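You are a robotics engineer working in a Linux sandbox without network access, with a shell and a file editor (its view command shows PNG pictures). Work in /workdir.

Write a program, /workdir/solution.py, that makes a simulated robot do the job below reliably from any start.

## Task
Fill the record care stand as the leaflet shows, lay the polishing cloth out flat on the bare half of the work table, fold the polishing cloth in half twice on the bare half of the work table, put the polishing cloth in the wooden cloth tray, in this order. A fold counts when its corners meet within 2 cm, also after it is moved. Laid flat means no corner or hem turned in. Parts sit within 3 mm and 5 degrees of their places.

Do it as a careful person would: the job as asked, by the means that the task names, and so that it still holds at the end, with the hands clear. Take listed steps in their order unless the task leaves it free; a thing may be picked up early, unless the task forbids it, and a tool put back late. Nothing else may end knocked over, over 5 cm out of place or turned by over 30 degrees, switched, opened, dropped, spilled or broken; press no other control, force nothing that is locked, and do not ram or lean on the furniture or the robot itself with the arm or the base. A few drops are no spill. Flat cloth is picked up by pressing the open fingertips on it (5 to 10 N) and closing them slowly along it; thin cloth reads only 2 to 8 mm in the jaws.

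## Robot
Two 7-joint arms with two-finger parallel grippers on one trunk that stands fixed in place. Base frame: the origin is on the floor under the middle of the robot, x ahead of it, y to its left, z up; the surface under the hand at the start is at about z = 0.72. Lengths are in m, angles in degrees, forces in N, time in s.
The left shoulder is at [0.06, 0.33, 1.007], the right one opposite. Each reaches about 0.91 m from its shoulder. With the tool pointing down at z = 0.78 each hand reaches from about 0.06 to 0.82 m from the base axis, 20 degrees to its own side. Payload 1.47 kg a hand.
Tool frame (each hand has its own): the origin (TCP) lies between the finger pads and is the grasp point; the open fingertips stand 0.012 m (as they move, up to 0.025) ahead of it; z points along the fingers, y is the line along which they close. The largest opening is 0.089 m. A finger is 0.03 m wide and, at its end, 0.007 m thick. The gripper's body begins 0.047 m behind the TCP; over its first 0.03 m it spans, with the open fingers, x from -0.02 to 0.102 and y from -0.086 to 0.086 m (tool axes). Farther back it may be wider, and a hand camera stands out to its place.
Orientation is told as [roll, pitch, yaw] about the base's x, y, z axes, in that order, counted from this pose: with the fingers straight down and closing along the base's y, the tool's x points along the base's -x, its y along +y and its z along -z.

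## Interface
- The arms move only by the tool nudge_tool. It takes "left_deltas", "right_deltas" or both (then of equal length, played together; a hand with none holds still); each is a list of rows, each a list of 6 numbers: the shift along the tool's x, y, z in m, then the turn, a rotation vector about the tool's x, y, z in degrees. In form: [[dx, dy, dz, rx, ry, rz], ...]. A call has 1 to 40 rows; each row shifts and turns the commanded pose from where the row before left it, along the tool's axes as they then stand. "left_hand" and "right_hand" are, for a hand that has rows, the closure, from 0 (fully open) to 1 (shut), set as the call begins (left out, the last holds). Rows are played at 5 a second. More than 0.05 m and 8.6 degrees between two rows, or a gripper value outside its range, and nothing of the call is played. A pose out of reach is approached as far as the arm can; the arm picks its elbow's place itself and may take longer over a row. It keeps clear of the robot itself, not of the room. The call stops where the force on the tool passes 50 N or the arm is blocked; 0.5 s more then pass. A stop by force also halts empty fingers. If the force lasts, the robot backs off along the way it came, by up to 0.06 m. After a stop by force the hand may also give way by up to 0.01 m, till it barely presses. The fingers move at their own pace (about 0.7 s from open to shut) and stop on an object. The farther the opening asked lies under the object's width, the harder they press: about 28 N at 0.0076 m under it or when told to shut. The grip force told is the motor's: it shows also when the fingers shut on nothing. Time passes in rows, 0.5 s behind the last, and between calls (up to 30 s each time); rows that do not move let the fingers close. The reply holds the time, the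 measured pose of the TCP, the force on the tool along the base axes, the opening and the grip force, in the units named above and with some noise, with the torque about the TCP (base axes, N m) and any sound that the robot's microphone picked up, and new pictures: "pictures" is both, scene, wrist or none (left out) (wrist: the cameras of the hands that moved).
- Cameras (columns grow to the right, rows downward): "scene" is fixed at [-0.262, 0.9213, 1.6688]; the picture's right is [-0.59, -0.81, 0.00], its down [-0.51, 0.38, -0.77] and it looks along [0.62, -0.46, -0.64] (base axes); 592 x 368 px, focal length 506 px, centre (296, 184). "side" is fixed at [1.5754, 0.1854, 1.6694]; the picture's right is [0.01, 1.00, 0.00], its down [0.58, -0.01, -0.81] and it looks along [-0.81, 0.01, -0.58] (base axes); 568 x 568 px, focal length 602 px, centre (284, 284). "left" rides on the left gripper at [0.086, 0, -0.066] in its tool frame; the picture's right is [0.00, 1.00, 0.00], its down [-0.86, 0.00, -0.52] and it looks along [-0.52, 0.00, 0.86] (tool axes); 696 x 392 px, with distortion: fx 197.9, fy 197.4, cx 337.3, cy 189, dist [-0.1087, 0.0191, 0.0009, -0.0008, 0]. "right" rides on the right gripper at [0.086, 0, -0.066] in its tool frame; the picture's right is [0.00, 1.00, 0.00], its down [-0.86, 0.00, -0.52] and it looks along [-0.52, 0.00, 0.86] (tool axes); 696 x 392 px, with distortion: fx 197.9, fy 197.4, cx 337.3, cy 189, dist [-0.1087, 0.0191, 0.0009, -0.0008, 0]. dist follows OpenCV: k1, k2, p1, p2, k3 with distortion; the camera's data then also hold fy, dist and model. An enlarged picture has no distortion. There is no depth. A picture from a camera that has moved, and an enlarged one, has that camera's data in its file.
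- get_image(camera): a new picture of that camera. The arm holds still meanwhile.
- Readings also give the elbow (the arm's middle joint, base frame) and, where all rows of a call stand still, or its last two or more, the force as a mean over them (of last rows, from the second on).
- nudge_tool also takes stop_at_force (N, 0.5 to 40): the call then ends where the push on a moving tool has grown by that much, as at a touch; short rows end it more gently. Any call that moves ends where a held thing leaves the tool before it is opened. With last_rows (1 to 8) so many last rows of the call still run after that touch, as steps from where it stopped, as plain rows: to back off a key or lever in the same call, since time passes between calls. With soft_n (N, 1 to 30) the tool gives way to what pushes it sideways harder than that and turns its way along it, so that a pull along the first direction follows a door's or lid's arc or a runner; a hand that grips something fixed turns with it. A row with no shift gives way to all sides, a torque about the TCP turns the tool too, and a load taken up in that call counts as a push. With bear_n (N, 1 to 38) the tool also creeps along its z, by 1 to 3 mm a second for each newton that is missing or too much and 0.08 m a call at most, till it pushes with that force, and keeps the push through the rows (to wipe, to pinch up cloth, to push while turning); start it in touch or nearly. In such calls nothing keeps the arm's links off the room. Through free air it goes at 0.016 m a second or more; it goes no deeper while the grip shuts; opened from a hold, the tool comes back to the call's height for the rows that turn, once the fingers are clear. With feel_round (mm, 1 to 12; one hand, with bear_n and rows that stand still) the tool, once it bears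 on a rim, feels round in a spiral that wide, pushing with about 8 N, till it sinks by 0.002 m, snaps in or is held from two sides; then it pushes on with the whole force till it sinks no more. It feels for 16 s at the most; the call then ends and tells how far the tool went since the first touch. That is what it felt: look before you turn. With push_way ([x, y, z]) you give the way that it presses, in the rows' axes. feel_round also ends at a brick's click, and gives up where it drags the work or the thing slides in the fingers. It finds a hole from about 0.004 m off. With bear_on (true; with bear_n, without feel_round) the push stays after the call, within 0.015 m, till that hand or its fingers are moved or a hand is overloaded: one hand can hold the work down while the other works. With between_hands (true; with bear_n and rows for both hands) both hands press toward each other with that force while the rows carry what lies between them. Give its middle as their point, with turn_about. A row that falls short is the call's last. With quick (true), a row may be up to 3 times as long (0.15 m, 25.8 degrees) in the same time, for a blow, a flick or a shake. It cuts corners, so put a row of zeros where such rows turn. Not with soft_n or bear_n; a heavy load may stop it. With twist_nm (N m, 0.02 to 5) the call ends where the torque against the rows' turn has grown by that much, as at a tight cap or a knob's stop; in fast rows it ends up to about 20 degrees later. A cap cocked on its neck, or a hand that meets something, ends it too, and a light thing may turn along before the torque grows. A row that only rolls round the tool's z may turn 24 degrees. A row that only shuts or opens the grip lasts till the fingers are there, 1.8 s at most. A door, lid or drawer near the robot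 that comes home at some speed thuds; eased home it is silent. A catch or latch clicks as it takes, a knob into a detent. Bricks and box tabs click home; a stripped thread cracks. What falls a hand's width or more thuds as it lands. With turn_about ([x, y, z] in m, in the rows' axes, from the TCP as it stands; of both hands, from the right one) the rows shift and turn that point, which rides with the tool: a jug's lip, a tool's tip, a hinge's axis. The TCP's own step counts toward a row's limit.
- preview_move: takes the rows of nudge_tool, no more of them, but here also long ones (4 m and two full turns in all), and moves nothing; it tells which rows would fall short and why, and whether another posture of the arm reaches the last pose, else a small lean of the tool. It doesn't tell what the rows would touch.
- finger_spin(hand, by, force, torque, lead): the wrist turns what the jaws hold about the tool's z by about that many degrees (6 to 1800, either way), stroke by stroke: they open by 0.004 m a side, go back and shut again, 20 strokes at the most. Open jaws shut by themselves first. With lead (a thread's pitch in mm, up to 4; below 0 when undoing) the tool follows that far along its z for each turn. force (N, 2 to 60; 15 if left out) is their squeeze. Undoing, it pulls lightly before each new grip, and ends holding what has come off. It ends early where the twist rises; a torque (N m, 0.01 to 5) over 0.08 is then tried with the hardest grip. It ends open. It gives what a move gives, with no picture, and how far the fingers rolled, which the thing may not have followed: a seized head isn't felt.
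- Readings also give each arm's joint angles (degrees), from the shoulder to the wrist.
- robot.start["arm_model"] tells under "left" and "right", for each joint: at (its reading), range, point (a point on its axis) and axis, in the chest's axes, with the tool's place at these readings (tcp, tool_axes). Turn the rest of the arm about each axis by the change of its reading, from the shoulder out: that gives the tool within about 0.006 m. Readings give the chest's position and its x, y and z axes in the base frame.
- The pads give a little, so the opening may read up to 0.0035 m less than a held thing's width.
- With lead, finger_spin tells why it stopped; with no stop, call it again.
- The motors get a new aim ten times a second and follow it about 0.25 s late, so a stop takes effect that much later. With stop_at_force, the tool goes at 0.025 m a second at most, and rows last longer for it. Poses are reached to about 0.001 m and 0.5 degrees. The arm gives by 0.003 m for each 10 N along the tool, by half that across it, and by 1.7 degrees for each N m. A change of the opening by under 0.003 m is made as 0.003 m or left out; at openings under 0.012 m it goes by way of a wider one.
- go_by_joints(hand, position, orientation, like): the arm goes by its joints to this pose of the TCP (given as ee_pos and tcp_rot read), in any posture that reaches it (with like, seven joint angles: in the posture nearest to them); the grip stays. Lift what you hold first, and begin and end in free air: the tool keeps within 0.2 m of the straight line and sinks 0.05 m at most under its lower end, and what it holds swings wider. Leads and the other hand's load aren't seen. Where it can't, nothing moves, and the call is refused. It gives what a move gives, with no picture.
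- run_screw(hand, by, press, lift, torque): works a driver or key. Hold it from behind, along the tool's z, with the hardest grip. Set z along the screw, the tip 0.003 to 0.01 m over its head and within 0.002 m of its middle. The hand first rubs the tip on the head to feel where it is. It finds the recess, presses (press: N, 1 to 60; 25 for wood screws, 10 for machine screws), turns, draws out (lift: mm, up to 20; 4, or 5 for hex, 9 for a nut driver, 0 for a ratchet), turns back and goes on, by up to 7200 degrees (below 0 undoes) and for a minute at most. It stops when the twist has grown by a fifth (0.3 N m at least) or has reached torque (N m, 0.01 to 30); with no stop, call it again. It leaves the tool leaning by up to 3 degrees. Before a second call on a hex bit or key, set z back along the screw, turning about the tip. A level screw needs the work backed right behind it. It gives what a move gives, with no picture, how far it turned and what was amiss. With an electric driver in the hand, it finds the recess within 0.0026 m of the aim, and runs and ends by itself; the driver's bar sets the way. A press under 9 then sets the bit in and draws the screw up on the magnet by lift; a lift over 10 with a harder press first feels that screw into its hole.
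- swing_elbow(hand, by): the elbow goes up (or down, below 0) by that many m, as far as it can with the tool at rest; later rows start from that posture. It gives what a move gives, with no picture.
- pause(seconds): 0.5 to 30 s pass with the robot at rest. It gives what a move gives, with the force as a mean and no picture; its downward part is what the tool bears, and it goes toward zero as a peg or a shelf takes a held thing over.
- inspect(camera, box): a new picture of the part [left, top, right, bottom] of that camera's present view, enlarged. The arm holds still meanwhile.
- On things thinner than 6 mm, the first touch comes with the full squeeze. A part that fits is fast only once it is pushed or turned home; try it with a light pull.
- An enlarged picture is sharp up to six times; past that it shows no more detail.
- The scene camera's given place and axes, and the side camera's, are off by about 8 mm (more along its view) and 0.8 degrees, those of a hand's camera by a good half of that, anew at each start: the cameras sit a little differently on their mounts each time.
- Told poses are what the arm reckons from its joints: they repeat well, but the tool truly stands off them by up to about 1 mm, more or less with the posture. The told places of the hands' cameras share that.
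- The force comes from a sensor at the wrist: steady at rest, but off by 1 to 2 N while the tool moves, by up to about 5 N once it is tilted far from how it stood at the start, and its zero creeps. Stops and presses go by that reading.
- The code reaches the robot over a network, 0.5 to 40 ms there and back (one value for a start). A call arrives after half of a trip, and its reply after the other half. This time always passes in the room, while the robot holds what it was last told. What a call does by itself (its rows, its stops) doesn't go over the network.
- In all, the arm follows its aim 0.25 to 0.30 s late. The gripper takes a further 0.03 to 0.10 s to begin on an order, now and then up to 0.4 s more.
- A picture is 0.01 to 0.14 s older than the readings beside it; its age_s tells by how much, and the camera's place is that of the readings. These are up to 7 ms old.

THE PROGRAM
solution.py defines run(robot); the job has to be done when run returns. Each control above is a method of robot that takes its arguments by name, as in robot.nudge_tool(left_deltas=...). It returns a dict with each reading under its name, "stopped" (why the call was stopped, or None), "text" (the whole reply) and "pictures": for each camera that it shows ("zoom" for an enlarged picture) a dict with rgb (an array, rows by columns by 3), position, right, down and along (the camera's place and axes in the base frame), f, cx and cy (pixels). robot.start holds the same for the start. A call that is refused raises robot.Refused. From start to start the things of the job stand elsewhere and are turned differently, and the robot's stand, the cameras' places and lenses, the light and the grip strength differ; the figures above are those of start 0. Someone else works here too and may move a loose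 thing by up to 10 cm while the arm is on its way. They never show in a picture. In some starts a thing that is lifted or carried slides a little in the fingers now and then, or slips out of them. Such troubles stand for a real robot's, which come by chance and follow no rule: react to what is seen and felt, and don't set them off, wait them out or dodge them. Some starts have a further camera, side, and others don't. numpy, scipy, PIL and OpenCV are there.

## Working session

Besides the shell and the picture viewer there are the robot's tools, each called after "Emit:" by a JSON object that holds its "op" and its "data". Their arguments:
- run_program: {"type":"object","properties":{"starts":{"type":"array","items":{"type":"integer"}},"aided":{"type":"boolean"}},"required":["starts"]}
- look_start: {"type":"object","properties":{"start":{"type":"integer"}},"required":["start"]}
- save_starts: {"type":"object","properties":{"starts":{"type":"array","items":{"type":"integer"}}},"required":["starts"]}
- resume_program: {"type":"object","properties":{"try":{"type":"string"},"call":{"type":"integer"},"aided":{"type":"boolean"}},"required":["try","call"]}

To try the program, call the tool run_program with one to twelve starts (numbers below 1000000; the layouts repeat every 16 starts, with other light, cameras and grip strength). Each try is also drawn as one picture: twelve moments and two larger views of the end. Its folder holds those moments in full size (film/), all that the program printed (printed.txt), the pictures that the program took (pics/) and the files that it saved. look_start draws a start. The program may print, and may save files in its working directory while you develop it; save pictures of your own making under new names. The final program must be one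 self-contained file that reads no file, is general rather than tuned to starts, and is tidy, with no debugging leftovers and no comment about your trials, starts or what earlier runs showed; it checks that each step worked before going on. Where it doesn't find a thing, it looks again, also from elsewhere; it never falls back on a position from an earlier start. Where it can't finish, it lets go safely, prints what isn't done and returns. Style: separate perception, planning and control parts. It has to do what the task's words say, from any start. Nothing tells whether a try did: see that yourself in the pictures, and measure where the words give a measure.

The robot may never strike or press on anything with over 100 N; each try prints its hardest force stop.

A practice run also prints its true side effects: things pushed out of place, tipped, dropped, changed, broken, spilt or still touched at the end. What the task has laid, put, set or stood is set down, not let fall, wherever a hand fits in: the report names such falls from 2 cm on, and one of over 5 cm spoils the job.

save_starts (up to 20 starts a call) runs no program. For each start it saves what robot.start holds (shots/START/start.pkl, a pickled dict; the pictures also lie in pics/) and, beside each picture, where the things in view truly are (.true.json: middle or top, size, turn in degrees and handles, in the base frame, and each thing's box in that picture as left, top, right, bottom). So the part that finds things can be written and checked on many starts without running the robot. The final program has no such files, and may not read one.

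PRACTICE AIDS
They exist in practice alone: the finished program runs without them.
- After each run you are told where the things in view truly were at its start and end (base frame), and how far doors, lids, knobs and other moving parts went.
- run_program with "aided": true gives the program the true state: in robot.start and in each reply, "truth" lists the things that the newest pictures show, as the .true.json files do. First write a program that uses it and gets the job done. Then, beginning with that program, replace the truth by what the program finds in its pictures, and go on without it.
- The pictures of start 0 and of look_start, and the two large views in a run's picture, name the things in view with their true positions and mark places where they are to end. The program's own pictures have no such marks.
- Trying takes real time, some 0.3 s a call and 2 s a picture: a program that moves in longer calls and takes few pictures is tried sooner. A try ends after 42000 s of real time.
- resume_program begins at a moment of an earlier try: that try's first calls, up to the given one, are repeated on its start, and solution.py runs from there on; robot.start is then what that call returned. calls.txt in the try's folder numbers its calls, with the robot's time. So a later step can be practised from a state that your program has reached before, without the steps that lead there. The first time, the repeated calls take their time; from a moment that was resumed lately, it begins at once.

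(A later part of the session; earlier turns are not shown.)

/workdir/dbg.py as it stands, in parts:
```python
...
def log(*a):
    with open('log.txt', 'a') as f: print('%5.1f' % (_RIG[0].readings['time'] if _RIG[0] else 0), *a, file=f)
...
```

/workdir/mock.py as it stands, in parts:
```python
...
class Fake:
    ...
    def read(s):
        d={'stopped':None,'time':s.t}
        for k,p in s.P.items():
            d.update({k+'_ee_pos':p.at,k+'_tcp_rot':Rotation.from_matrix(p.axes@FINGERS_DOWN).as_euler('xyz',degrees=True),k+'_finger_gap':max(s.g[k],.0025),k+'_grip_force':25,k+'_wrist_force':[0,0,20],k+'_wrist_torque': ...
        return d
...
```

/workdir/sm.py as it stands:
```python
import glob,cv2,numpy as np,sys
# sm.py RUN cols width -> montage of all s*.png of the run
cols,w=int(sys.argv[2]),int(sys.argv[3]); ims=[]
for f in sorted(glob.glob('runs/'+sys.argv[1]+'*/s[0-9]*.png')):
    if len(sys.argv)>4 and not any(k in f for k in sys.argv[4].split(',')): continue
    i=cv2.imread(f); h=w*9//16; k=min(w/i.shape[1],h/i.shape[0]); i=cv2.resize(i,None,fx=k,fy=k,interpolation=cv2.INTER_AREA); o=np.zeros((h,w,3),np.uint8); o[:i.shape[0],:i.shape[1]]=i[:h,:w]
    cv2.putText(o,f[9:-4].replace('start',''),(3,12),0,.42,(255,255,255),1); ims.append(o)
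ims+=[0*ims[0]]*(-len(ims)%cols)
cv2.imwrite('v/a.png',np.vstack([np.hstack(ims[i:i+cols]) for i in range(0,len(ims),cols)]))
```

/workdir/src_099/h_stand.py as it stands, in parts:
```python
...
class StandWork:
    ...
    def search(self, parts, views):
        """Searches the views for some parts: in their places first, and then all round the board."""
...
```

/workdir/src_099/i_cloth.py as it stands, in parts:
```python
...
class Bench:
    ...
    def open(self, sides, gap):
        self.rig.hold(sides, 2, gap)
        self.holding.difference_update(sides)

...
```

```bash
cd /workdir && python pk.py 0.95 8 099; for s in 101 97 109 111 96 103; do echo == $s; grep -v '^[0-9.]* #' runs/099_start$s/log.txt | sed -n '/> fold_second/,$p' | grep -v DISAGREE | cut -c1-190 | head -34; done
```

```text
== 101
411.8 > fold_second
432.0   GAPS ridge [(46.1, 0), (2.0, 9)] 
435.6   GAPS drawn [(70.0, 0), (2.0, 9)] 
435.6   TRUE [[26, -28, 10], [313, -24, 2], [329, -11, 1], [24, -30, 9]] open 0.46 top 34 sides [  3. 287.  21. 306.] MEET 306
437.4   GAPS pinched [(0.0, 20), (2.0, 9)] 
437.4   TRUE [[26, -28, 10], [313, -24, 2], [329, -11, 1], [24, -30, 9]] open 0.46 top 34 sides [  3. 287.  21. 306.] MEET 306
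437.4 < SETBACK fold_second the fingers don't hold the cloth
459.1   SEEN f1 area 0.47 [184.6 -89.6] -87.3 sides [-3. -3. -6.  8.] [ 6.  7. 10. 18.] corners [ 6.  9. 22. 12.] excess [ -1.1 -15.7] uneven 0.074
459.1   TRUE [[24, -26, 9], [317, -26, 2], [333, -12, 1], [23, -28, 8]] open 0.48 top 22 sides [  2. 293.  21. 310.] MEET 310
459.1 > straighten
474.2   SEEN f1 area 0.49 [201.9 -91.1] -88.9 sides [-1. -2. -3. -2.] [2. 2. 5. 4.] corners [ 4.  2. 12.  3.] excess [-2.8 -1.6] uneven 0.053
474.2   TRUE [[47, -18, 9], [347, -26, 2], [361, -11, 1], [45, -20, 8]] open 0.49 top 17 sides [  3. 300.  20. 316.] MEET 316
474.2 > shift
489.9   SEEN f1 area 0.49 [177.3 -44. ] -90.1 sides [-2. -2. -3. -2.] [3. 3. 6. 5.] corners [ 3.  4. 14.  4.] excess [-1.6 -2.6] uneven 0.051
489.9   TRUE [[23, 32, 9], [324, 18, 2], [338, 31, 1], [21, 29, 8]] open 0.5 top 17 sides [  4. 301.  19. 317.] MEET 317
489.9 > fold_second
508.8   GAPS ridge [(46.1, 0), (2.0, 9)] 
512.3   GAPS drawn [(70.0, 0), (2.0, 9)] 
512.3   TRUE [[21, -24, 10], [311, -20, 2], [325, -7, 1], [20, -26, 9]] open 0.46 top 33 sides [  2. 290.  19. 306.] MEET 306
514.1   GAPS pinched [(0.0, 23), (2.0, 9)] 
514.1   TRUE [[21, -24, 10], [311, -20, 2], [325, -7, 1], [20, -26, 9]] open 0.46 top 33 sides [  2. 290.  19. 306.] MEET 306
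514.1 < SETBACK fold_second the fingers don't hold the cloth
535.9   SEEN f1 area 0.46 [182.9 -83.7] -86.0 sides [-5. -3. -9. 11.] [10.  7. 11. 27.] corners [ 7.  8. 30. 17.] excess [ -0.6 -20.3] uneven 0.056
535.9   TRUE [[21, -24, 10], [313, -20, 2], [327, -7, 1], [20, -26, 9]] open 0.47 top 24 sides [  2. 292.  19. 308.] MEET 308
535.9 > unfold
539.5 > take_by
559.8   GAPS first [(0.0, 22), (2.4, 28)] 
570.3   NOTE area 0.23 held -12 hem None grip (array([  92.6, -123.2]), 17)
570.3   TRUE [[102, -69, 1], [171, -293, 66], [171, -286, 77], [93, -68, 1]] open 0.23 top 77 sides [  9. 244.  13. 244.] MEET 247
570.3 > spread_by
591.4   GAPS second [(2.8, 28), (2.4, 28)] 
610.4   NOTE area 0.37 held 10 hem None grip (array([304.9, 123.8]), -1)
610.4   TRUE [[347, 139, 3], [323, -87, 31], [324, -87, 41], [345, 138, 3]] open 0.38 top 41 sides [  2. 229.  10. 229.] MEET 230
610.4 > spread_by
== 97
438.9 > fold_second
461.4   GAPS ridge [(45.6, 0), (2.5, 7)] 
465.2   GAPS drawn [(69.5, 0), (2.1, 6)] 
465.2   TRUE [[17, -36, 7], [316, -1, 2], [320, 0, 1], [24, -35, 6]] open 0.47 top 34 sides [  7. 301.   4. 298.] MEET 305
467.1   GAPS pinched [(0.0, 22), (2.1, 6)] 
467.1   TRUE [[17, -36, 7], [316, -1, 2], [320, 0, 1], [24, -35, 6]] open 0.47 top 34 sides [  7. 301.   4. 298.] MEET 305
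467.1 < SETBACK fold_second the fingers don't hold the cloth
489.8   SEEN f1 area 0.47 [166.7 -85.8] -86.4 sides [ -5.   6. -16.  -2.] [19. 28. 12.  5.] corners [22. 32.  5.  3.] excess [  1.8 -16.4] uneven 0.036
489.8   TRUE [[11, -38, 7], [316, -1, 2], [320, 1, 1], [17, -37, 6]] open 0.48 top 19 sides [  6. 307.   5. 305.] MEET 311
489.8 > straighten
506.2   SEEN f1 area 0.50 [189.4 -87.5] -83.7 sides [-3. -4. -4. -3.] [4. 3. 6. 3.] corners [4. 4. 4. 4.] excess [-1.8  2.4] uneven 0.015
506.2   TRUE [[23, -31, 6], [337, 3, 2], [341, 5, 1], [28, -31, 5]] open 0.51 top 12 sides [  5. 316.   5. 315.] MEET 320
506.2 > shift
522.1   SEEN f1 area 0.50 [177.3 -43.7] -89.9 sides [-3. -3. -6. -3.] [4. 5. 6. 5.] corners [5. 7. 5. 4.] excess [-0.4 -1.2] uneven 0.016
522.1   TRUE [[17, 29, 6], [333, 30, 2], [337, 32, 1], [22, 29, 5]] open 0.5 top 12 sides [  5. 316.   5. 315.] MEET 320
522.1 > fold_second
545.7   GAPS ridge [(46.4, 0), (2.5, 11)] 
549.5   GAPS drawn [(70.5, 0), (2.5, 11)] 
549.5   TRUE [[38, -4, 6], [314, -2, 2], [318, 0, 1], [43, -4, 5]] open 0.45 top 38 sides [  5. 276.   5. 275.] MEET 280
551.4   GAPS pinched [(3.2, 28), (2.5, 11)] 
551.4   TRUE [[54, 6, 6], [295, 9, 2], [298, 12, 1], [57, 3, 5]] open 0.42 top 38 sides [  4. 241.   4. 241.] MEET 244
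573.3   SEEN f2 area 0.26 [ 98.7 -84.4] -4.1 sides [-3. -3. -3. -3.] [-1.  1. -0.  0.] corners [1. 1. 0. 1.] excess [4.4 2.5] uneven 0.016
573.3   TRUE [[27, -1, 7], [42, -6, 1], [27, -5, 2], [29, -6, 6]] open 0.26 top 17 sides [ 5. 17. 15.  5.] MEET 17
573.3 > settle
588.8   GAPS taken [(0.0, 20), (3.2, 28)] 
588.8   TRUE [[39, -2, 6], [51, -5, 1], [37, -5, 1], [39, -6, 5]] open 0.24 top 23 sides [ 4. 13. 14.  5.] MEET 14
600.1   SEEN f2 area 0.26 [190.8 -85.1] -4.8 sides [-4. -3. -6. -3.] [-1. -0.  0. -1.] corners [ 1.  2. -1.  2.] excess [5.3 4.5] uneven 0.016
600.1   TRUE [[120, 1, 7], [129, -4, 1], [119, -3, 3], [121, -4, 6]] open 0.26 top 16 sides [ 5. 12. 10.  4.] MEET 12
600.1 > shift
619.7   SEEN f2 area 0.26 [ 161.4 -119.2] -93.2 sides [-5. -4. -5. -2.] [-0.  3. -1.  1.] corners [ 4.  6. -4.  2.] excess [5.4 3.5] uneven 0.014
619.7   TRUE [[245, -46, 7], [241, -54, 1], [241, -44, 3], [240, -47, 6]] open 0.26 top 16 sides [ 5. 11. 10.  4.] MEET 11
619.7 > put_away
636.7   GAPS taken [(0.0, 23), (3.2, 28)] 
636.7   TRUE [[244, -56, 7], [241, -63, 1], [241, -54, 3], [240, -56, 6]] open 0.25 top 22 sides [ 4. 10.  9.  4.] MEET 10
== 109
621.9 > fold_second
643.5   GAPS ridge [(46.4, 0), (4.0, 6)] 
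647.2   GAPS drawn [(70.4, 0), (4.0, 5)] 
647.2   TRUE [[41, -2, 1], [52, -13, 12], [303, 10, 2], [307, 14, 1]] open 0.44 top 34 sides [266.  19. 252.   6.] MEET 266
649.0   GAPS pinched [(3.6, 28), (4.0, 5)] 
649.0   TRUE [[53, 4, 1], [63, -8, 12], [293, 13, 2], [298, 17, 1]] open 0.42 top 36 sides [245.  19. 231.   6.] MEET 245
670.8   SEEN f2 area 0.26 [101.3 -87. ] -4.8 sides [-3. -6. -4. -4.] [-1.  1. -1. -1.] corners [-3.  0.  2.  2.] excess [5.3 4. ] uneven 0.017
670.8   TRUE [[27, -4, 2], [36, -16, 15], [45, -2, 1], [28, -5, 1]] open 0.26 top 16 sides [ 2. 20. 22. 17.] MEET 22
670.8 > settle
686.3   GAPS taken [(0.0, 22), (2.8, 28)] 
686.3   TRUE [[34, -5, 2], [47, -17, 14], [52, -3, 1], [34, -6, 1]] open 0.25 top 25 sides [ 1. 21. 20. 18.] MEET 21
697.9   SEEN f2 area 0.26 [200.6 -90.3] -2.2 sides [-4. -5. -8. -4.] [-2.  1. -2.  1.] corners [-1.  0.  3.  2.] excess [5.9 3.3] uneven 0.017
697.9   TRUE [[122, -11, 2], [136, -22, 14], [139, -8, 1], [123, -12, 1]] open 0.27 top 15 sides [ 2. 21. 19. 16.] MEET 21
697.9 > shift
717.5   SEEN f2 area 0.26 [ 128.7 -107.4] -86.9 sides [-4. -3. -7. -4.] [-2. -1. -2.  0.] corners [-0.  2. -1.  3.] excess [6.5 3.8] uneven 0.016
717.5   TRUE [[200, -22, 2], [191, -37, 14], [205, -38, 1], [199, -22, 1]] open 0.26 top 15 sides [ 1. 21. 19. 17.] MEET 21
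717.5 > put_away
738.1   GAPS taken [(0.0, 23), (4.4, 5)] 
738.1   TRUE [[201, -29, 2], [192, -44, 14], [206, -45, 1], [200, -30, 1]] open 0.25 top 22 sides [ 2. 21. 19. 16.] MEET 21
752.6   SEEN f2 area 0.26 [ 133.7 -333.1] -86.9 sides [-4. -2. -8. -2.] [-2.  1. -3.  1.] corners [-1.  2. -0.  2.] excess [7.7 1.7] uneven 0.015
752.6   TRUE [[206, -249, 7], [197, -263, 19], [209, -261, 6], [205, -249, 6]] open 0.27 top 19 sides [ 1. 21. 18. 13.] MEET 21
760.2 done real 6155
== 111
472.4 > fold_second
493.3   GAPS ridge [(45.6, 0), (3.7, 10)] 
497.1   GAPS drawn [(69.8, 0), (3.7, 9)] 
497.1   TRUE [[44, -6, 16], [299, 13, 2], [302, 14, 1], [51, -7, 12]] open 0.44 top 42 sides [  8. 256.   3. 252.] MEET 259
498.9   GAPS pinched [(3.1, 28), (3.7, 10)] 
498.9   TRUE [[52, -3, 16], [291, 15, 2], [295, 16, 1], [58, -5, 13]] open 0.41 top 43 sides [  7. 240.   4. 238.] MEET 244
521.2   SEEN f2 area 0.26 [100.9 -89.5] -4.0 sides [-4. -5. -4. -2.] [-1.  2. -2.  0.] corners [-2.  1. -0.  3.] excess [5.4 1.3] uneven 0.014
521.2   TRUE [[31, -10, 18], [42, -8, 1], [31, -7, 1], [33, -17, 15]] open 0.26 top 18 sides [ 8. 20. 11. 17.] MEET 20
521.2 > settle
536.3   GAPS taken [(0.0, 22), (3.7, 28)] 
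536.3   TRUE [[41, -12, 20], [51, -9, 1], [39, -7, 1], [43, -18, 16]] open 0.25 top 22 sides [ 7. 22. 12. 19.] MEET 22
547.3   SEEN f2 area 0.26 [199.5 -92.1] -2.5 sides [-4. -3. -6. -2.] [-1.  2. -1.  1.] corners [-2. -1.  1.  1.] excess [5.9 1.1] uneven 0.010
547.3   TRUE [[129, -15, 20], [137, -11, 1], [126, -11, 1], [131, -21, 16]] open 0.26 top 20 sides [ 7. 21. 11. 19.] MEET 21
547.3 > shift
566.8   SEEN f2 area 0.26 [ 150.8 -109.2] -93.2 sides [-4. -4. -5. -3.] [-2. -0. -1.  0.] corners [-1.  2. -4.  2.] excess [6.1 3.1] uneven 0.014
566.8   TRUE [[232, -38, 19], [236, -46, 1], [236, -36, 1], [226, -40, 15]] open 0.26 top 19 sides [ 7. 20. 10. 18.] MEET 20
566.8 > put_away
583.8   GAPS taken [(0.0, 21), (3.7, 27)] 
583.8   TRUE [[232, -47, 19], [236, -55, 1], [237, -45, 1], [226, -49, 16]] open 0.25 top 19 sides [ 7. 20. 10. 19.] MEET 20
598.9   SEEN f2 area 0.26 [ 134.5 -332.5] -91.6 sides [-5. -3. -6. -3.] [-2.  1. -2.  1.] corners [-2.  2. -2.  1.] excess [7.4 2.5] uneven 0.018
598.9   TRUE [[214, -257, 25], [218, -262, 6], [220, -257, 7], [211, -264, 21]] open 0.26 top 25 sides [ 9. 20.  5. 18.] MEET 20
598.9   > INTRAY
606.9 done real 4176
== 96
483.6 > fold_second
503.8   GAPS ridge [(46.1, 0), (4.3, 5)] 
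507.3   GAPS drawn [(70.1, 0), (4.1, 5)] 
507.3   TRUE [[38, -5, 1], [302, 8, 1], [303, 12, 2], [44, -9, 10]] open 0.44 top 34 sides [ 12. 264.   4. 260.] MEET 265
509.3   GAPS pinched [(3.6, 28), (4.1, 5)] 
509.3   TRUE [[54, 4, 1], [295, 11, 1], [296, 15, 2], [61, 0, 10]] open 0.43 top 34 sides [ 12. 241.   4. 236.] MEET 242
530.6   SEEN f2 area 0.26 [100.1 -86.4] -5.1 sides [-3. -2. -3. -4.] [-2.  2. -2.  2.] corners [-1. -1.  2.  6.] excess [4.4 0.9] uneven 0.013
530.6   TRUE [[27, -8, 1], [35, -5, 1], [44, 1, 1], [33, -13, 12]] open 0.26 top 15 sides [13.  9. 11. 21.] MEET 21
530.6 > settle
545.1   GAPS taken [(0.0, 23), (3.1, 28)] 
545.1   TRUE [[38, -8, 1], [45, -5, 1], [54, 1, 1], [46, -13, 12]] open 0.25 top 24 sides [14.  8. 11. 20.] MEET 20
555.7   SEEN f2 area 0.26 [198.5 -89.7] -3.6 sides [-3. -2. -6. -3.] [-1.  2. -0.  2.] corners [-0.  2.  2.  5.] excess [4.4 0.4] uneven 0.014
555.7   TRUE [[124, -13, 1], [128, -10, 1], [136, -4, 1], [131, -17, 12]] open 0.26 top 16 sides [14.  5. 10. 18.] MEET 18
555.7 > shift
574.9   SEEN f2 area 0.26 [ 178.  -131.9] -96.3 sides [-3. -3. -5. -2.] [ 0.  1. -1.  1.] corners [-1.  3. -4.  6.] excess [3.7 3. ] uneven 0.010
574.9   TRUE [[261, -63, 1], [263, -66, 1], [269, -75, 1], [256, -70, 12]] open 0.26 top 15 sides [14.  4. 11. 18.] MEET 18
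574.9 > put_away
590.4   GAPS taken [(0.0, 22), (3.6, 28)] 
590.4   TRUE [[260, -69, 1], [261, -72, 1], [267, -81, 1], [254, -76, 12]] open 0.25 top 27 sides [14.  3. 11. 18.] MEET 18
604.5   SEEN f2 area 0.26 [ 145.9 -357.6] -96.0 sides [-4. -2. -5. -2.] [-1.  1. -1.  1.] corners [-1.  3. -3.  5.] excess [6.  1.9] uneven 0.015
604.5   TRUE [[230, -289, 7], [231, -292, 6], [236, -296, 6], [224, -295, 17]] open 0.26 top 20 sides [13.  3.  6. 16.] MEET 16
604.5   > INTRAY
611.9 done real 4447
== 103
426.6 > fold_second
447.8   GAPS ridge [(46.1, 0), (4.0, 7)] 
451.5   GAPS drawn [(70.0, 0), (4.0, 6)] 
451.5   TRUE [[40, -7, 9], [300, 10, 2], [305, 11, 1], [42, -7, 8]] open 0.45 top 35 sides [  2. 262.   5. 265.] MEET 267
453.3   GAPS pinched [(3.6, 28), (4.0, 6)] 
453.3   TRUE [[52, 0, 8], [293, 12, 2], [297, 13, 1], [52, -1, 7]] open 0.43 top 36 sides [  1. 242.   4. 246.] MEET 246
475.4   SEEN f2 area 0.26 [ 99.6 -88.5] -4.1 sides [-3. -5. -4. -3.] [-1.  2. -1.  1.] corners [-2.  1.  1.  4.] excess [5.2 1. ] uneven 0.015
475.4   TRUE [[27, -8, 8], [44, -5, 1], [29, -6, 1], [26, -9, 7]] open 0.26 top 17 sides [ 2. 19. 15.  7.] MEET 19
475.4 > settle
495.1   GAPS taken [(0.0, 23), (4.3, 5)] 
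495.1   TRUE [[38, -7, 7], [51, -5, 1], [36, -7, 1], [34, -10, 7]] open 0.25 top 19 sides [ 5. 14. 15.  7.] MEET 19
505.8   SEEN f2 area 0.26 [191.  -88.4] -3.7 sides [-3. -4. -7. -3.] [-1.  1. -2.  1.] corners [0. 0. 2. 2.] excess [4.9 1.4] uneven 0.012
505.8   TRUE [[121, -6, 7], [133, -5, 1], [119, -7, 1], [117, -9, 7]] open 0.26 top 15 sides [ 5. 13. 14.  7.] MEET 18
505.8 > shift
526.5   SEEN f2 area 0.26 [ 147.1 -117. ] -86.0 sides [-4. -2. -7. -2.] [-2.  1. -2.  1.] corners [ 2.  2. -2.  3.] excess [7.7 1.2] uneven 0.014
526.5   TRUE [[220, -36, 8], [222, -46, 1], [218, -33, 1], [216, -31, 7]] open 0.26 top 15 sides [ 6. 12. 14.  7.] MEET 17
526.5 > put_away
548.1   GAPS taken [(0.0, 21), (4.0, 7)] 
548.1   TRUE [[223, -46, 7], [225, -55, 1], [220, -42, 1], [218, -40, 7]] open 0.25 top 20 sides [ 8. 11. 14.  7.] MEET 18
562.3   SEEN f2 area 0.26 [ 149.  -343.3] -88.2 sides [-4. -3. -6. -3.] [-2.  1. -2.  1.] corners [-1.  2. -2.  1.] excess [6.7 2. ] uneven 0.018
562.3   TRUE [[226, -263, 14], [225, -269, 6], [224, -263, 6], [222, -262, 13]] open 0.26 top 19 sides [ 4. 10.  6.  7.] MEET 10
562.3   > INTRAY
570.2 done real 4074
```

View /workdir/v/a.png

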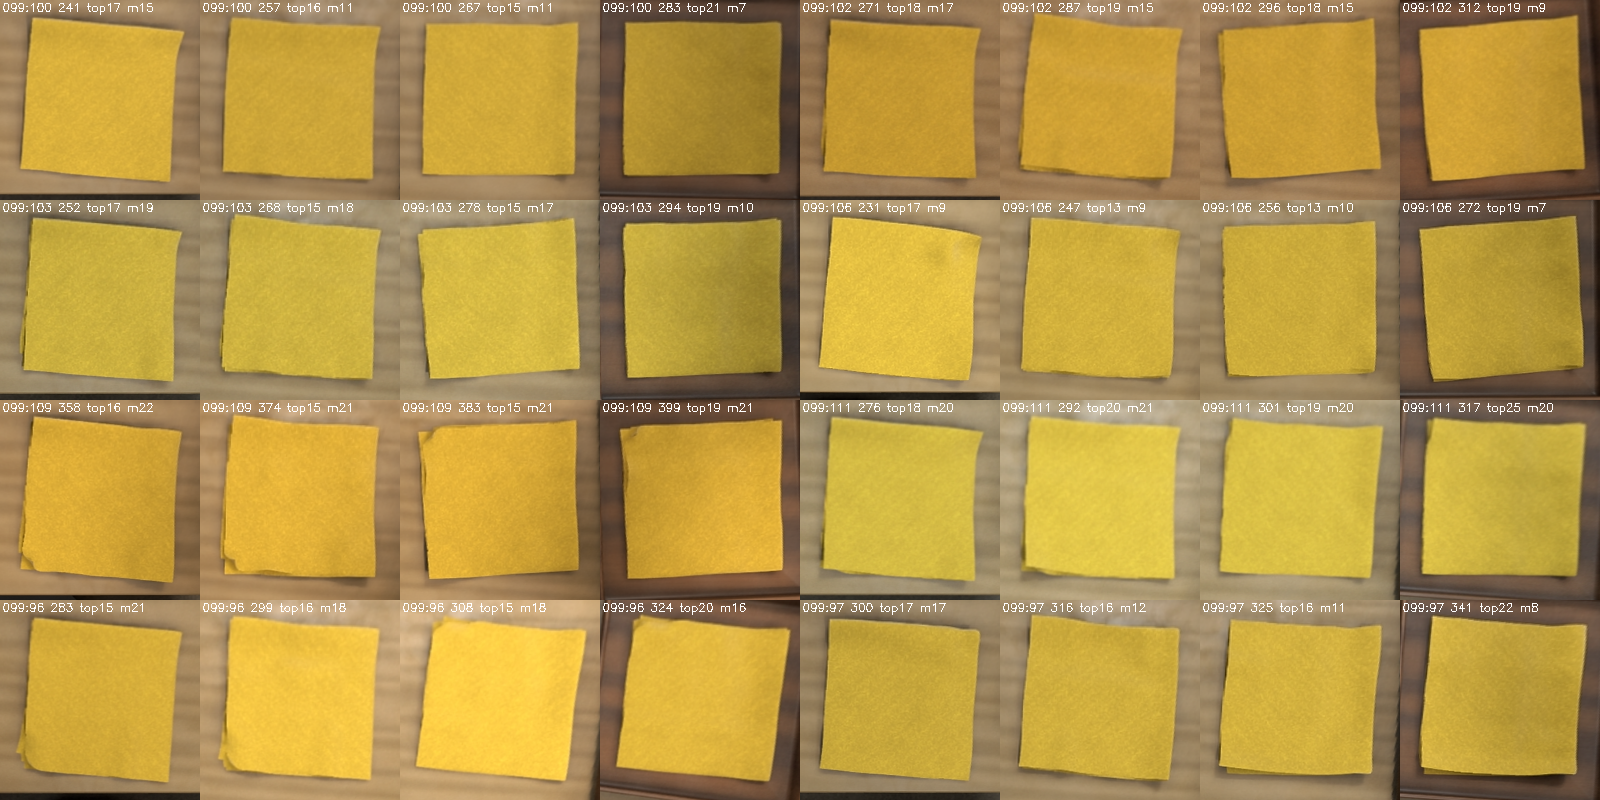

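```bash
cd /workdir && python sm.py 099 4 400 drawn; for s in 96 97 100 101 102 103 106 109 110 111; do echo == $s; python - <<E
import re,ast
L=open('runs/099_start$s/log.txt').read().split('\n'); out=[]
for i,l in enumerate(L):
    m=re.search(r' > (lift_by|swing|smooth|turn|wipe|fold_first|fold_second|shift|straighten|pull|settle|put_away|unfold)',l)
    if m: out.append(m.group(1))
    if 'SEEN' in l and 'TRUE' in L[i+1]:
        m=re.search(r'TRUE (\[\[.*\]\]) open ([\d.]+)',L[i+1]); k=ast.literal_eval(m.group(1))
        if 'f0' not in l or float(m.group(2))>.9: out.append('z'+','.join(str(p[2]) for p in k)+' t'+re.search(r'top (\d+)',L[i+1]).group(1))
print(' '.join(out))
E
done
```

```text
== 96
lift_by swing pull z1,1,1,9 t9 fold_first z1,1,2,10 t10 shift z1,1,2,10 t10 fold_second z1,1,1,12 t15 settle z1,1,1,12 t16 shift z1,1,1,12 t15 put_away z7,6,6,17 t20
== 97
lift_by z1,1,3,9 t11 smooth z1,1,2,4 t7 fold_first z7,3,1,6 t7 shift z7,2,1,6 t7 fold_second z7,2,1,6 t19 straighten z6,2,1,5 t12 shift z6,2,1,5 t12 fold_second z7,1,2,6 t17 settle z7,1,3,6 t16 shift z7,1,3,6 t16 put_away z12,6,7,11 t22
== 100
lift_by z1,1,1,1 t9 smooth z1,1,1,1 t6 fold_first z2,2,1,1 t6 shift z2,2,1,1 t6 fold_second z4,1,1,3 t17 settle z4,1,2,3 t16 shift z4,1,2,3 t15 put_away z9,6,7,8 t21
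== 101
lift_by z1,1,1,1 t9 fold_first z10,2,1,9 t21 shift z9,2,1,8 t22 shift z9,2,1,8 t22 fold_second z9,2,1,8 t22 straighten z9,2,1,8 t17 shift z9,2,1,8 t17 fold_second z10,2,1,9 t24 unfold
== 102
lift_by z1,1,1,1 t11 fold_first z6,2,1,6 t7 shift z6,2,1,5 t16 straighten z7,2,1,6 t7 shift z6,2,1,5 t7 fold_second z7,1,1,5 t18 settle z9,2,1,5 t19 shift z10,2,1,5 t18 put_away z11,6,6,10 t19
== 103
lift_by z1,1,1,8 t14 smooth z1,1,1,5 t10 fold_first z8,2,1,7 t8 shift z7,2,1,6 t8 fold_second z8,1,1,7 t17 settle z7,1,1,7 t15 shift z8,1,1,7 t15 put_away z14,6,6,13 t19
== 106
lift_by z1,1,1,3 t17 fold_first z1,2,1,1 t6 shift z1,2,1,1 t12 shift z1,2,1,1 t10 fold_second z3,1,1,1 t17 settle z3,1,1,1 t13 shift z3,1,1,2 t13 put_away z8,6,6,7 t19
== 109
lift_by z1,1,1,4 t12 smooth z1,1,1,4 t7 wipe z1,1,1,4 t10 turn lift_by z1,11,1,1 t11 fold_first z1,12,2,1 t12 shift z1,12,2,1 t12 fold_second z2,15,1,1 t16 settle z2,14,1,1 t15 shift z2,14,1,1 t15 put_away z7,19,6,6 t19
== 110
lift_by z12,18,1,1 t18 smooth z11,19,1,1 t19 wipe z12,20,1,1 t20 fold_first z1,22,1,1 t22 shift z1,22,1,1 t22 straighten z1,22,1,1 t22 shift z1,22,1,1 t22 unfold
== 111
lift_by z1,1,1,6 t15 smooth z1,1,1,3 t14 fold_first z15,2,1,11 t15 shift z16,2,1,13 t16 fold_second z18,1,1,15 t18 settle z20,1,1,16 t20 shift z19,1,1,15 t19 put_away z25,6,7,21 t25
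```

View /workdir/v/a.png

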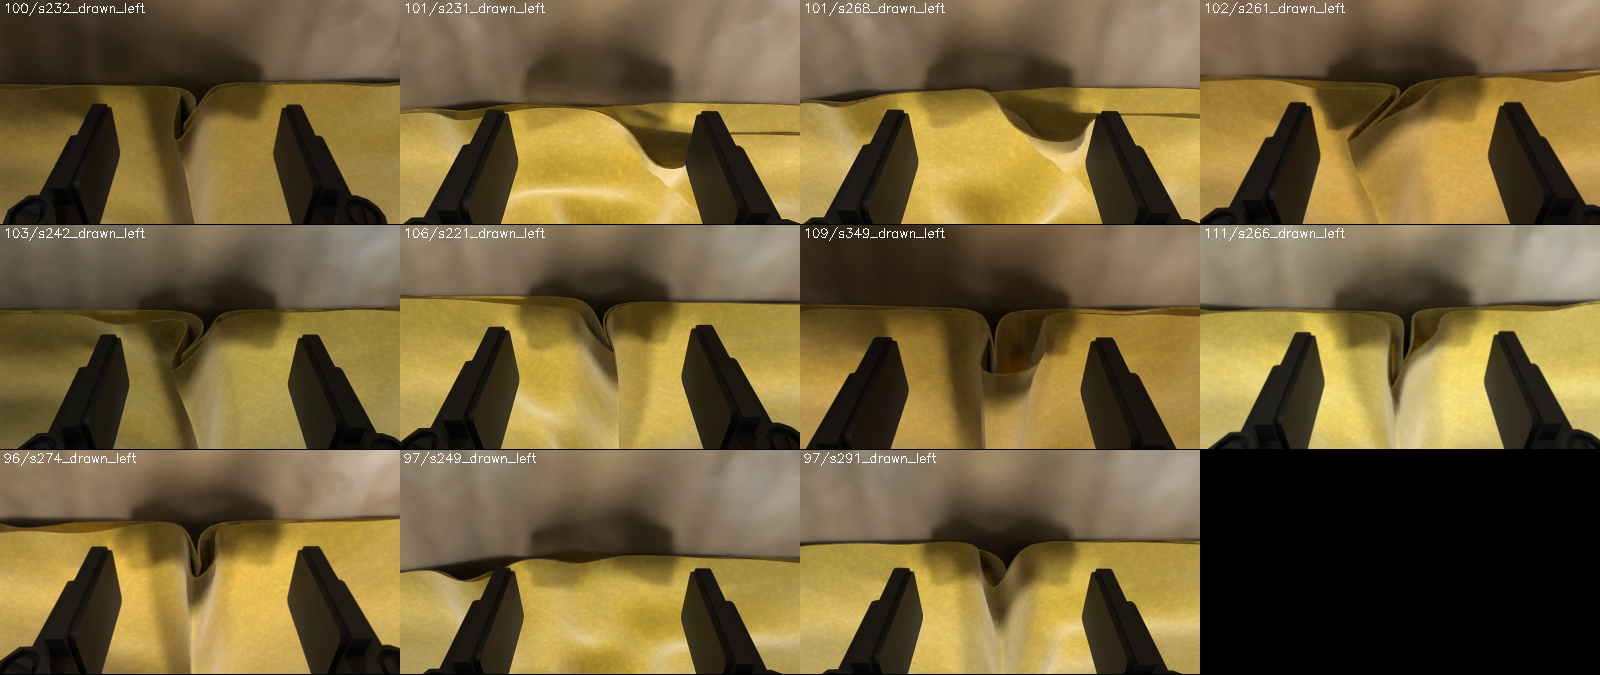

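```bash
cd /workdir
cat > ms.py <<'E'
import glob,cv2,numpy as np,sys
# ms.py cols width RUNGLOB[:from[:to]]... -> montage of state/kite pictures
cols,w=int(sys.argv[1]),int(sys.argv[2]); ims=[]
for a in sys.argv[3:]:
    a=a.split(':')+['','']
    for f in sorted(glob.glob('runs/'+a[0]+'/s[0-9]*.png')):
        n=int(f.split('/s')[-1].split('_')[0])
        if not ('state' in f or 'kite' in f) or n<int(a[1] or 0) or n>int(a[2] or 9999): continue
        i=cv2.imread(f); k=w/i.shape[1]; i=cv2.resize(i,None,fx=k,fy=k,interpolation=cv2.INTER_AREA)
        cv2.putText(i,f[14:-4].replace('start',''),(3,12),0,.42,(255,255,255),1); ims.append(i)
ims+=[0*ims[0]]*(-len(ims)%cols)
cv2.imwrite('v/a.png',np.vstack([np.hstack(ims[i:i+cols]) for i in range(0,len(ims),cols)]))
E
python ms.py 5 320 099_start98:160 099_start101:149:220 099_start110:260:340; grep -v '^[0-9.]* #' runs/099_start98/log.txt | sed -n '/> lift_by/,$p' | grep -v "GAPS" | cut -c1-260
```

```text
290.5 > lift_by_near_hem
354.5   SEEN f0 area 0.90 [180.3  16. ] 1.5 sides [-3. -2. -5. 32.] [17.  3. 19. 36.] corners [-0. -2. 39. 36.] faults [ 1.9  5.2 38.7 37. ] hem (0, 245) ['lift'] skew -7.8
354.5   TRUE [[338, 135, 1], [28, 134, 1], [29, -118, 1], [341, -108, 5]] open 0.9 top 12 sides [243. 310. 252. 312.] MEET 399
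354.5 > smooth
389.7   SEEN f0 area 0.90 [151.  -24.8] 8.7 sides [-3. -2. -5. 30.] [16.  1. 21. 35.] corners [ 1. -4. 40. 34.] faults [ 2.6  4.1 39.9 34.2] hem (8, 245) ['lift', 'smooth'] skew -0.6
389.7   TRUE [[290, 113, 1], [-15, 73, -4], [19, -175, 1], [330, -129, 1]] open 0.9 top 6 sides [245. 308. 250. 314.] MEET 400
389.7 > pull_in
405.5   SEEN f0 area 0.89 [171.    9.9] 11.7 sides [-2. -4. -3. 33.] [18.  2. 24. 40.] corners [ 3. -2. 44. 38.] faults [ 4.1  4.8 43.7 38.9] hem (12, 242) ['lift', 'smooth', 'pull'] skew -3.4
405.5   TRUE [[304, 151, 1], [-3, 94, 1], [48, -150, 1], [351, -86, 1]] open 0.88 top 7 sides [242. 312. 249. 310.] MEET 397
405.5 > swing_round
489.6   SEEN f0 area 0.91 [157.5  -3.8] 1.9 sides [-4.  0. -3. -2.] [41. 29.  6.  6.] corners [40. 10.  8.  3.] faults [42.7 10.1  8.4 25.3] hem (12, 233) ['lift', 'smooth', 'pull', 'swing'] skew 39.8
489.6   TRUE [[311, -157, 1], [307, 151, 1], [-5, 143, 1], [62, -143, 1]] open 0.9 top 25 sides [249. 308. 312. 294.] MEET 436
489.6 > pull_in
505.0   SEEN f0 area 0.91 [171.3  -7.5] 0.8 sides [-3. -1. -3. -2.] [43. 31.  7.  4.] corners [43. 11.  6.  8.] faults [44.7 10.8  5.9 21.7] hem (13, 221) ['lift', 'smooth', 'pull', 'swing', 'pull'] skew 40.2
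505.0   TRUE [[320, -166, 1], [323, 148, 1], [14, 139, 1], [74, -142, 1]] open 0.91 top 25 sides [247. 314. 309. 287.] MEET 432
505.0 > smooth
539.0   SEEN f0 area 0.93 [178.6   2.4] -0.7 sides [-4. -3. -2. -3.] [44. 26.  3.  4.] corners [40.  5.  1.  7.] faults [45.6  5.4  1.9  7.4] hem None ['lift', 'smooth', 'pull', 'swing', 'pull', 'smooth'] skew 39.4
539.0   TRUE [[330, -157, 1], [337, 158, 1], [24, 153, 1], [81, -133, 1]] open 0.93 top 29 sides [250. 315. 313. 292.] MEET 436
539.0 > swing_round
618.6   SEEN f0 area 0.98 [169.8  20.5] -1.2 sides [-3. -2. -3. -3.] [ 4.  1.  1. 22.] corners [ 5.  4.  6. 24.] faults [ 5.1  3.6  9.5 24.4] hem (-2, 248) ['lift', 'smooth', 'pull', 'swing', 'pull', 'smooth', 'swing'] skew -15.6
618.6   TRUE [[11, -130, 1], [325, -139, 1], [325, 174, 1], [18, 141, 1]] open 0.96 top 14 sides [271. 314. 313. 309.] MEET 437
625.3 done real 4815
```

View /workdir/v/a.png

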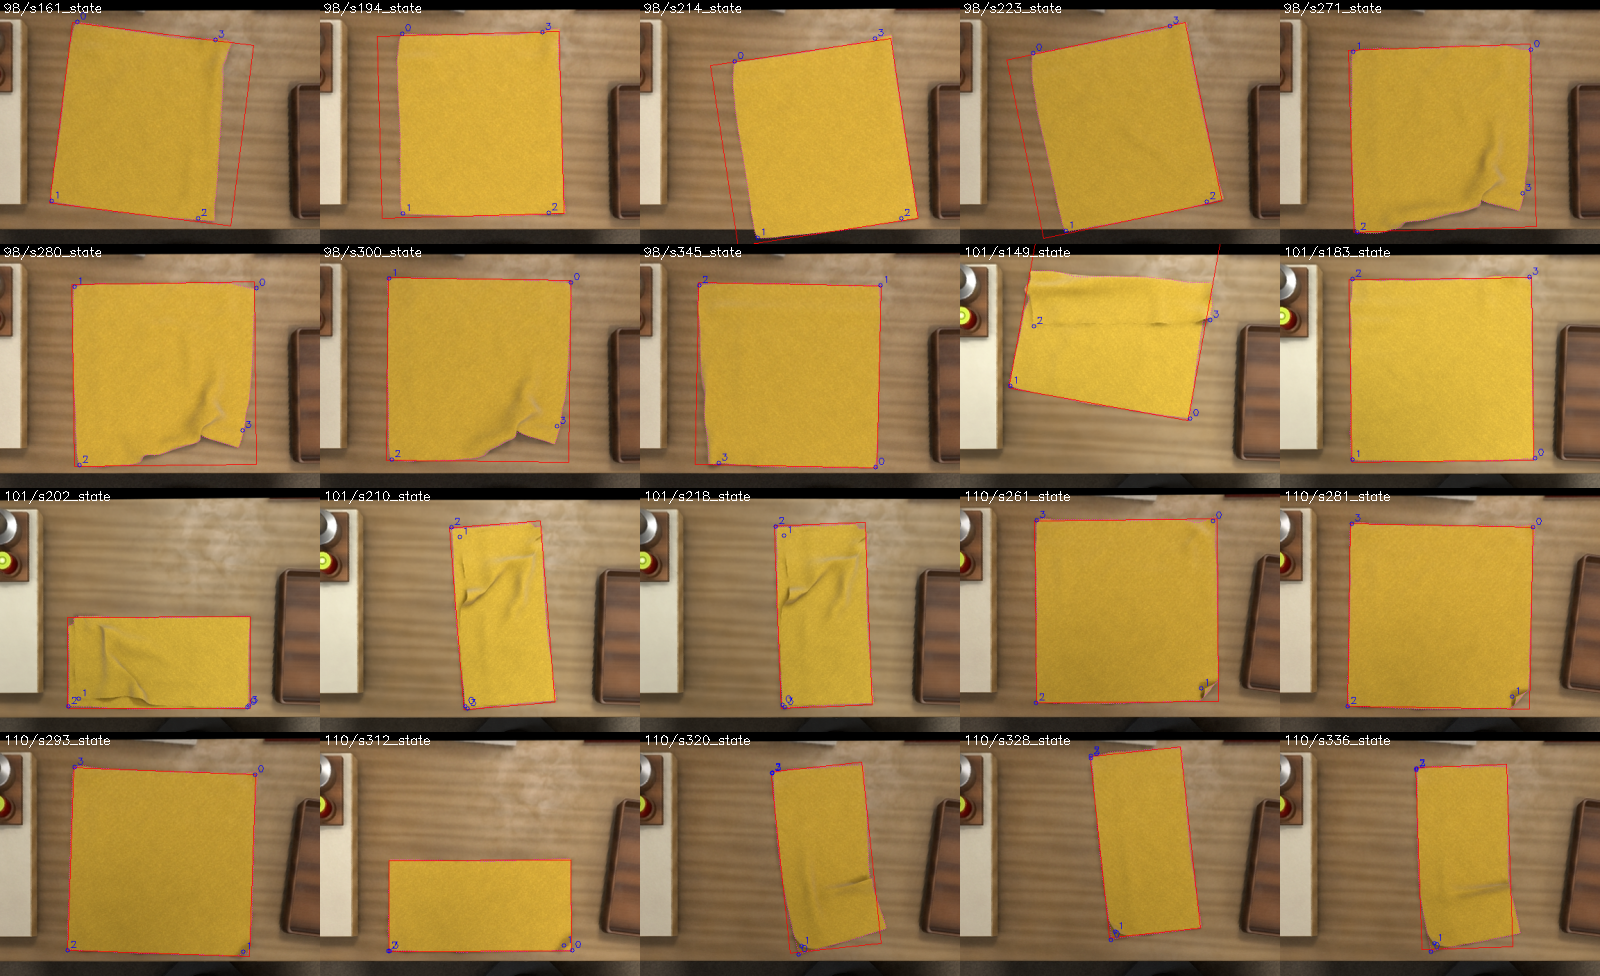

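```bash
cd /workdir && ls -d runs/042*; cut -c1-170 runs/042*/log.txt | grep -v "look" | head -70; sed -n '/^def run/,$p' runs/042*/solution.py | grep -n "def run" ; awk '/^def run\(robot\)/{n++} n==2' runs/042*/solution.py | head -30
```

```text
runs/042_start8
148.6 #1 nudge 11 {'left_hand': 1.0} l [399.7 271.9 816. ] [  0.2 -24.8  44.9] gap 0.0 g19 F[0.2 0.2 0.6] 
152.5 #3 nudge 16 {'right_hand': 1.0} r [675.4  11.5 816.6] [  0.1 -25.1 -20.1] gap 0.0 g20 F[ 0.2 -0.1  0.5] 
154.5 #5 nudge 7 {'right_hand': 1.0} r [691.1   6.2 779.4] [  1.2  -1.1 -19.9] gap 0.0 g20 F[ 0.2 -0.1 -0.1] 
156.3 #6 nudge 6  r [690.7   5.2 747.3] [  1.8  -1.6 -20. ] gap 0.0 g20 F[ 0.1 -0.1  0.2] 
157.2 #7 nudge 2 {'bear_n': 12} r [692.9   6.2 745.8] [  2.1  -1.7 -20. ] gap 0.0 g20 F[-0.6 -0.2  9.8] 
159.2 #9 nudge 7 {'right_hand': 1.0} r [674.6  10.5 808.5] [ -0.3 -24.8 -20. ] gap 0.0 g21 F[0.6 0.2 0.3] 
162.7 #11 nudge 14 {'right_hand': 1.0} r [570.2  46.7 778.7] [ -0.1  -0.3 -89.8] gap 0.0 g20 F[-0.2  0.1 -0.1] 
164.4 #12 nudge 6  r [570.1  46.3 747.5] [  0.    0.2 -90.3] gap 0.0 g21 F[ 0.5 -0.1  0. ] 
165.4 #13 nudge 2 {'bear_n': 8} r [571.4  46.7 745.3] [  0.2   0.3 -90.3] gap 0.0 g20 F[-0.3 -0.9  7.1] 
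168.1 #14 nudge 11 {'left_hand': 1.0} l [460.6 276.3 779.8] [ 0.1  0.1 90. ] gap 0.0 g20 F[0.  0.2 0.3] 
169.9 #15 nudge 6  l [460.5 276.9 746.7] [ 0.   0.1 90. ] gap 0.0 g20 F[-0.2  0.5  0.4] 
170.8 #16 nudge 2 {'bear_n': 2} l [460.3 277.  745.9] [ 0.1  0.1 90. ] gap 0.0 g20 F[-0.2  0.5  0.4] 
171.8 #17 nudge 2 {'bear_n': 2} l [460.5 277.  745.4] [ 0.   0.1 90. ] gap 0.0 g20 F[-0.5  0.4  1.5] 
174.5 #18 nudge 11 {'bear_n': 2} l [390.2 292.4 745.4] [-0.1  0.1 90. ] gap 0.0 g20 F[ 0.2 -0.4  1. ] 
177.3 #20 nudge 11 {'left_hand': 1.0} l [400.4 270.8 816.2] [  0.1 -25.1  44.6] gap 0.0 g21 F[0.1 0.  0.5] 
181.5 #22 nudge 18  r [ 359.7 -360.  1047.2] [  0.    0.  -50.1] gap 0.0 g20 F[0.3 0.1 0.1] 
182.5 #23 nudge 2  r [ 360.9 -360.  1050.2] [  0.    0.  -50.1] gap 0.0 g20 F[ 0.1 -0.3 -0.1] 
185.4 #24 nudge 12 {'left_hand': 1.0} l [ 529.5  146.1 1078. ] [ 0.2 -3.4 -0.1] gap 0.0 g20 F[-0.2  0.3  0.4] 
185.4   SEEN flat area 0.92 [160.   -2.2] 7.5 sides [-1.6 -1.8 -2.1 -3.6] [17.9 22.3 19.9  4.2]
185.4   TRUE [[32, -152, 3], [-1, 130, 1], [275, 172, 1], [338, -128, 1]] open 0.9 top 15 sides [306.9 283.8 279.  306.3]
185.4   MEET 426
185.4 done real 240
1:def run(robot):
142:def run(robot):
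221:def run(robot):
def run(robot):
    rig = Rig(robot); b = dev_bench(rig, False)
    c = ClothWork(rig, b)
    k3, k1 = [0.32, -0.14, 0], [0.04, 0.135, 0]
    closeup(rig, 'left', k1, 45, 'k1')
    closeup(rig, 'right', k3, -20, 'k3')
    for p in ([0.322, -0.14, 0],):
        b.touch({'right': tip_pose('right', b.frame.world(p), tool_axes(0, 0, -20))}, 0.0, 12)
        zoomat(rig, 'right', p, 0.035, 'pressed')
        closeup(rig, 'right', k3, -20, 'k3b')
    b.touch({'right': tip_pose('right', b.frame.world([0.2, -0.1, 0]), tool_axes(0, 0, -90))}, 0.0, 8)
    b.touch({'left': tip_pose('left', b.frame.world([0.09, 0.13, 0]), tool_axes(0, 0, 90))}, 0.0, 2)
    b.rig.move({'left': [rig.pose('left').shifted(np.array([-0.07, 0.015, 0]))]}, 0.05, rest=1, bear_n=2)
    zoomat(rig, 'left', k1, 0.035, 'wiped')
    closeup(rig, 'left', k1, 45, 'k1b')
    b.rest('right'); state(c, (CLOTH_SIDE,) * 2, 'flat')


# ---- development logging (not part of the final file) ----
import time as _time, pickle as _pickle, traceback as _tb
np.set_printoptions(precision=1, suppress=True, linewidth=200)
_T0 = _time.time(); _LOG = []; _N = [0]; _RIG = [None]; _TRUTH = {}; _LAST = ['']
def log(*a):
    with open('log.txt', 'a') as f: print('%5.1f' % (_RIG[0].readings['time'] if _RIG[0] else 0), *a, file=f)
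def _draw(view, bs, name):
    im = view.rgb[..., ::-1].astype(np.uint8).copy()
    for b in bs:
        m = EdgeMatches(view, b, [o for o in bs if o is not b], 0.001)
        for u, w in zip(view.project(b.world(m.points)), m.weights): cv2.circle(im, tuple(int(x) for x in np.round(u)), 1, (0, 255, 0) if w > .3 else (255, 0, 255), -1)
    cv2.imwrite('d%03d_%s.png' % (_N[0], name), im)
```

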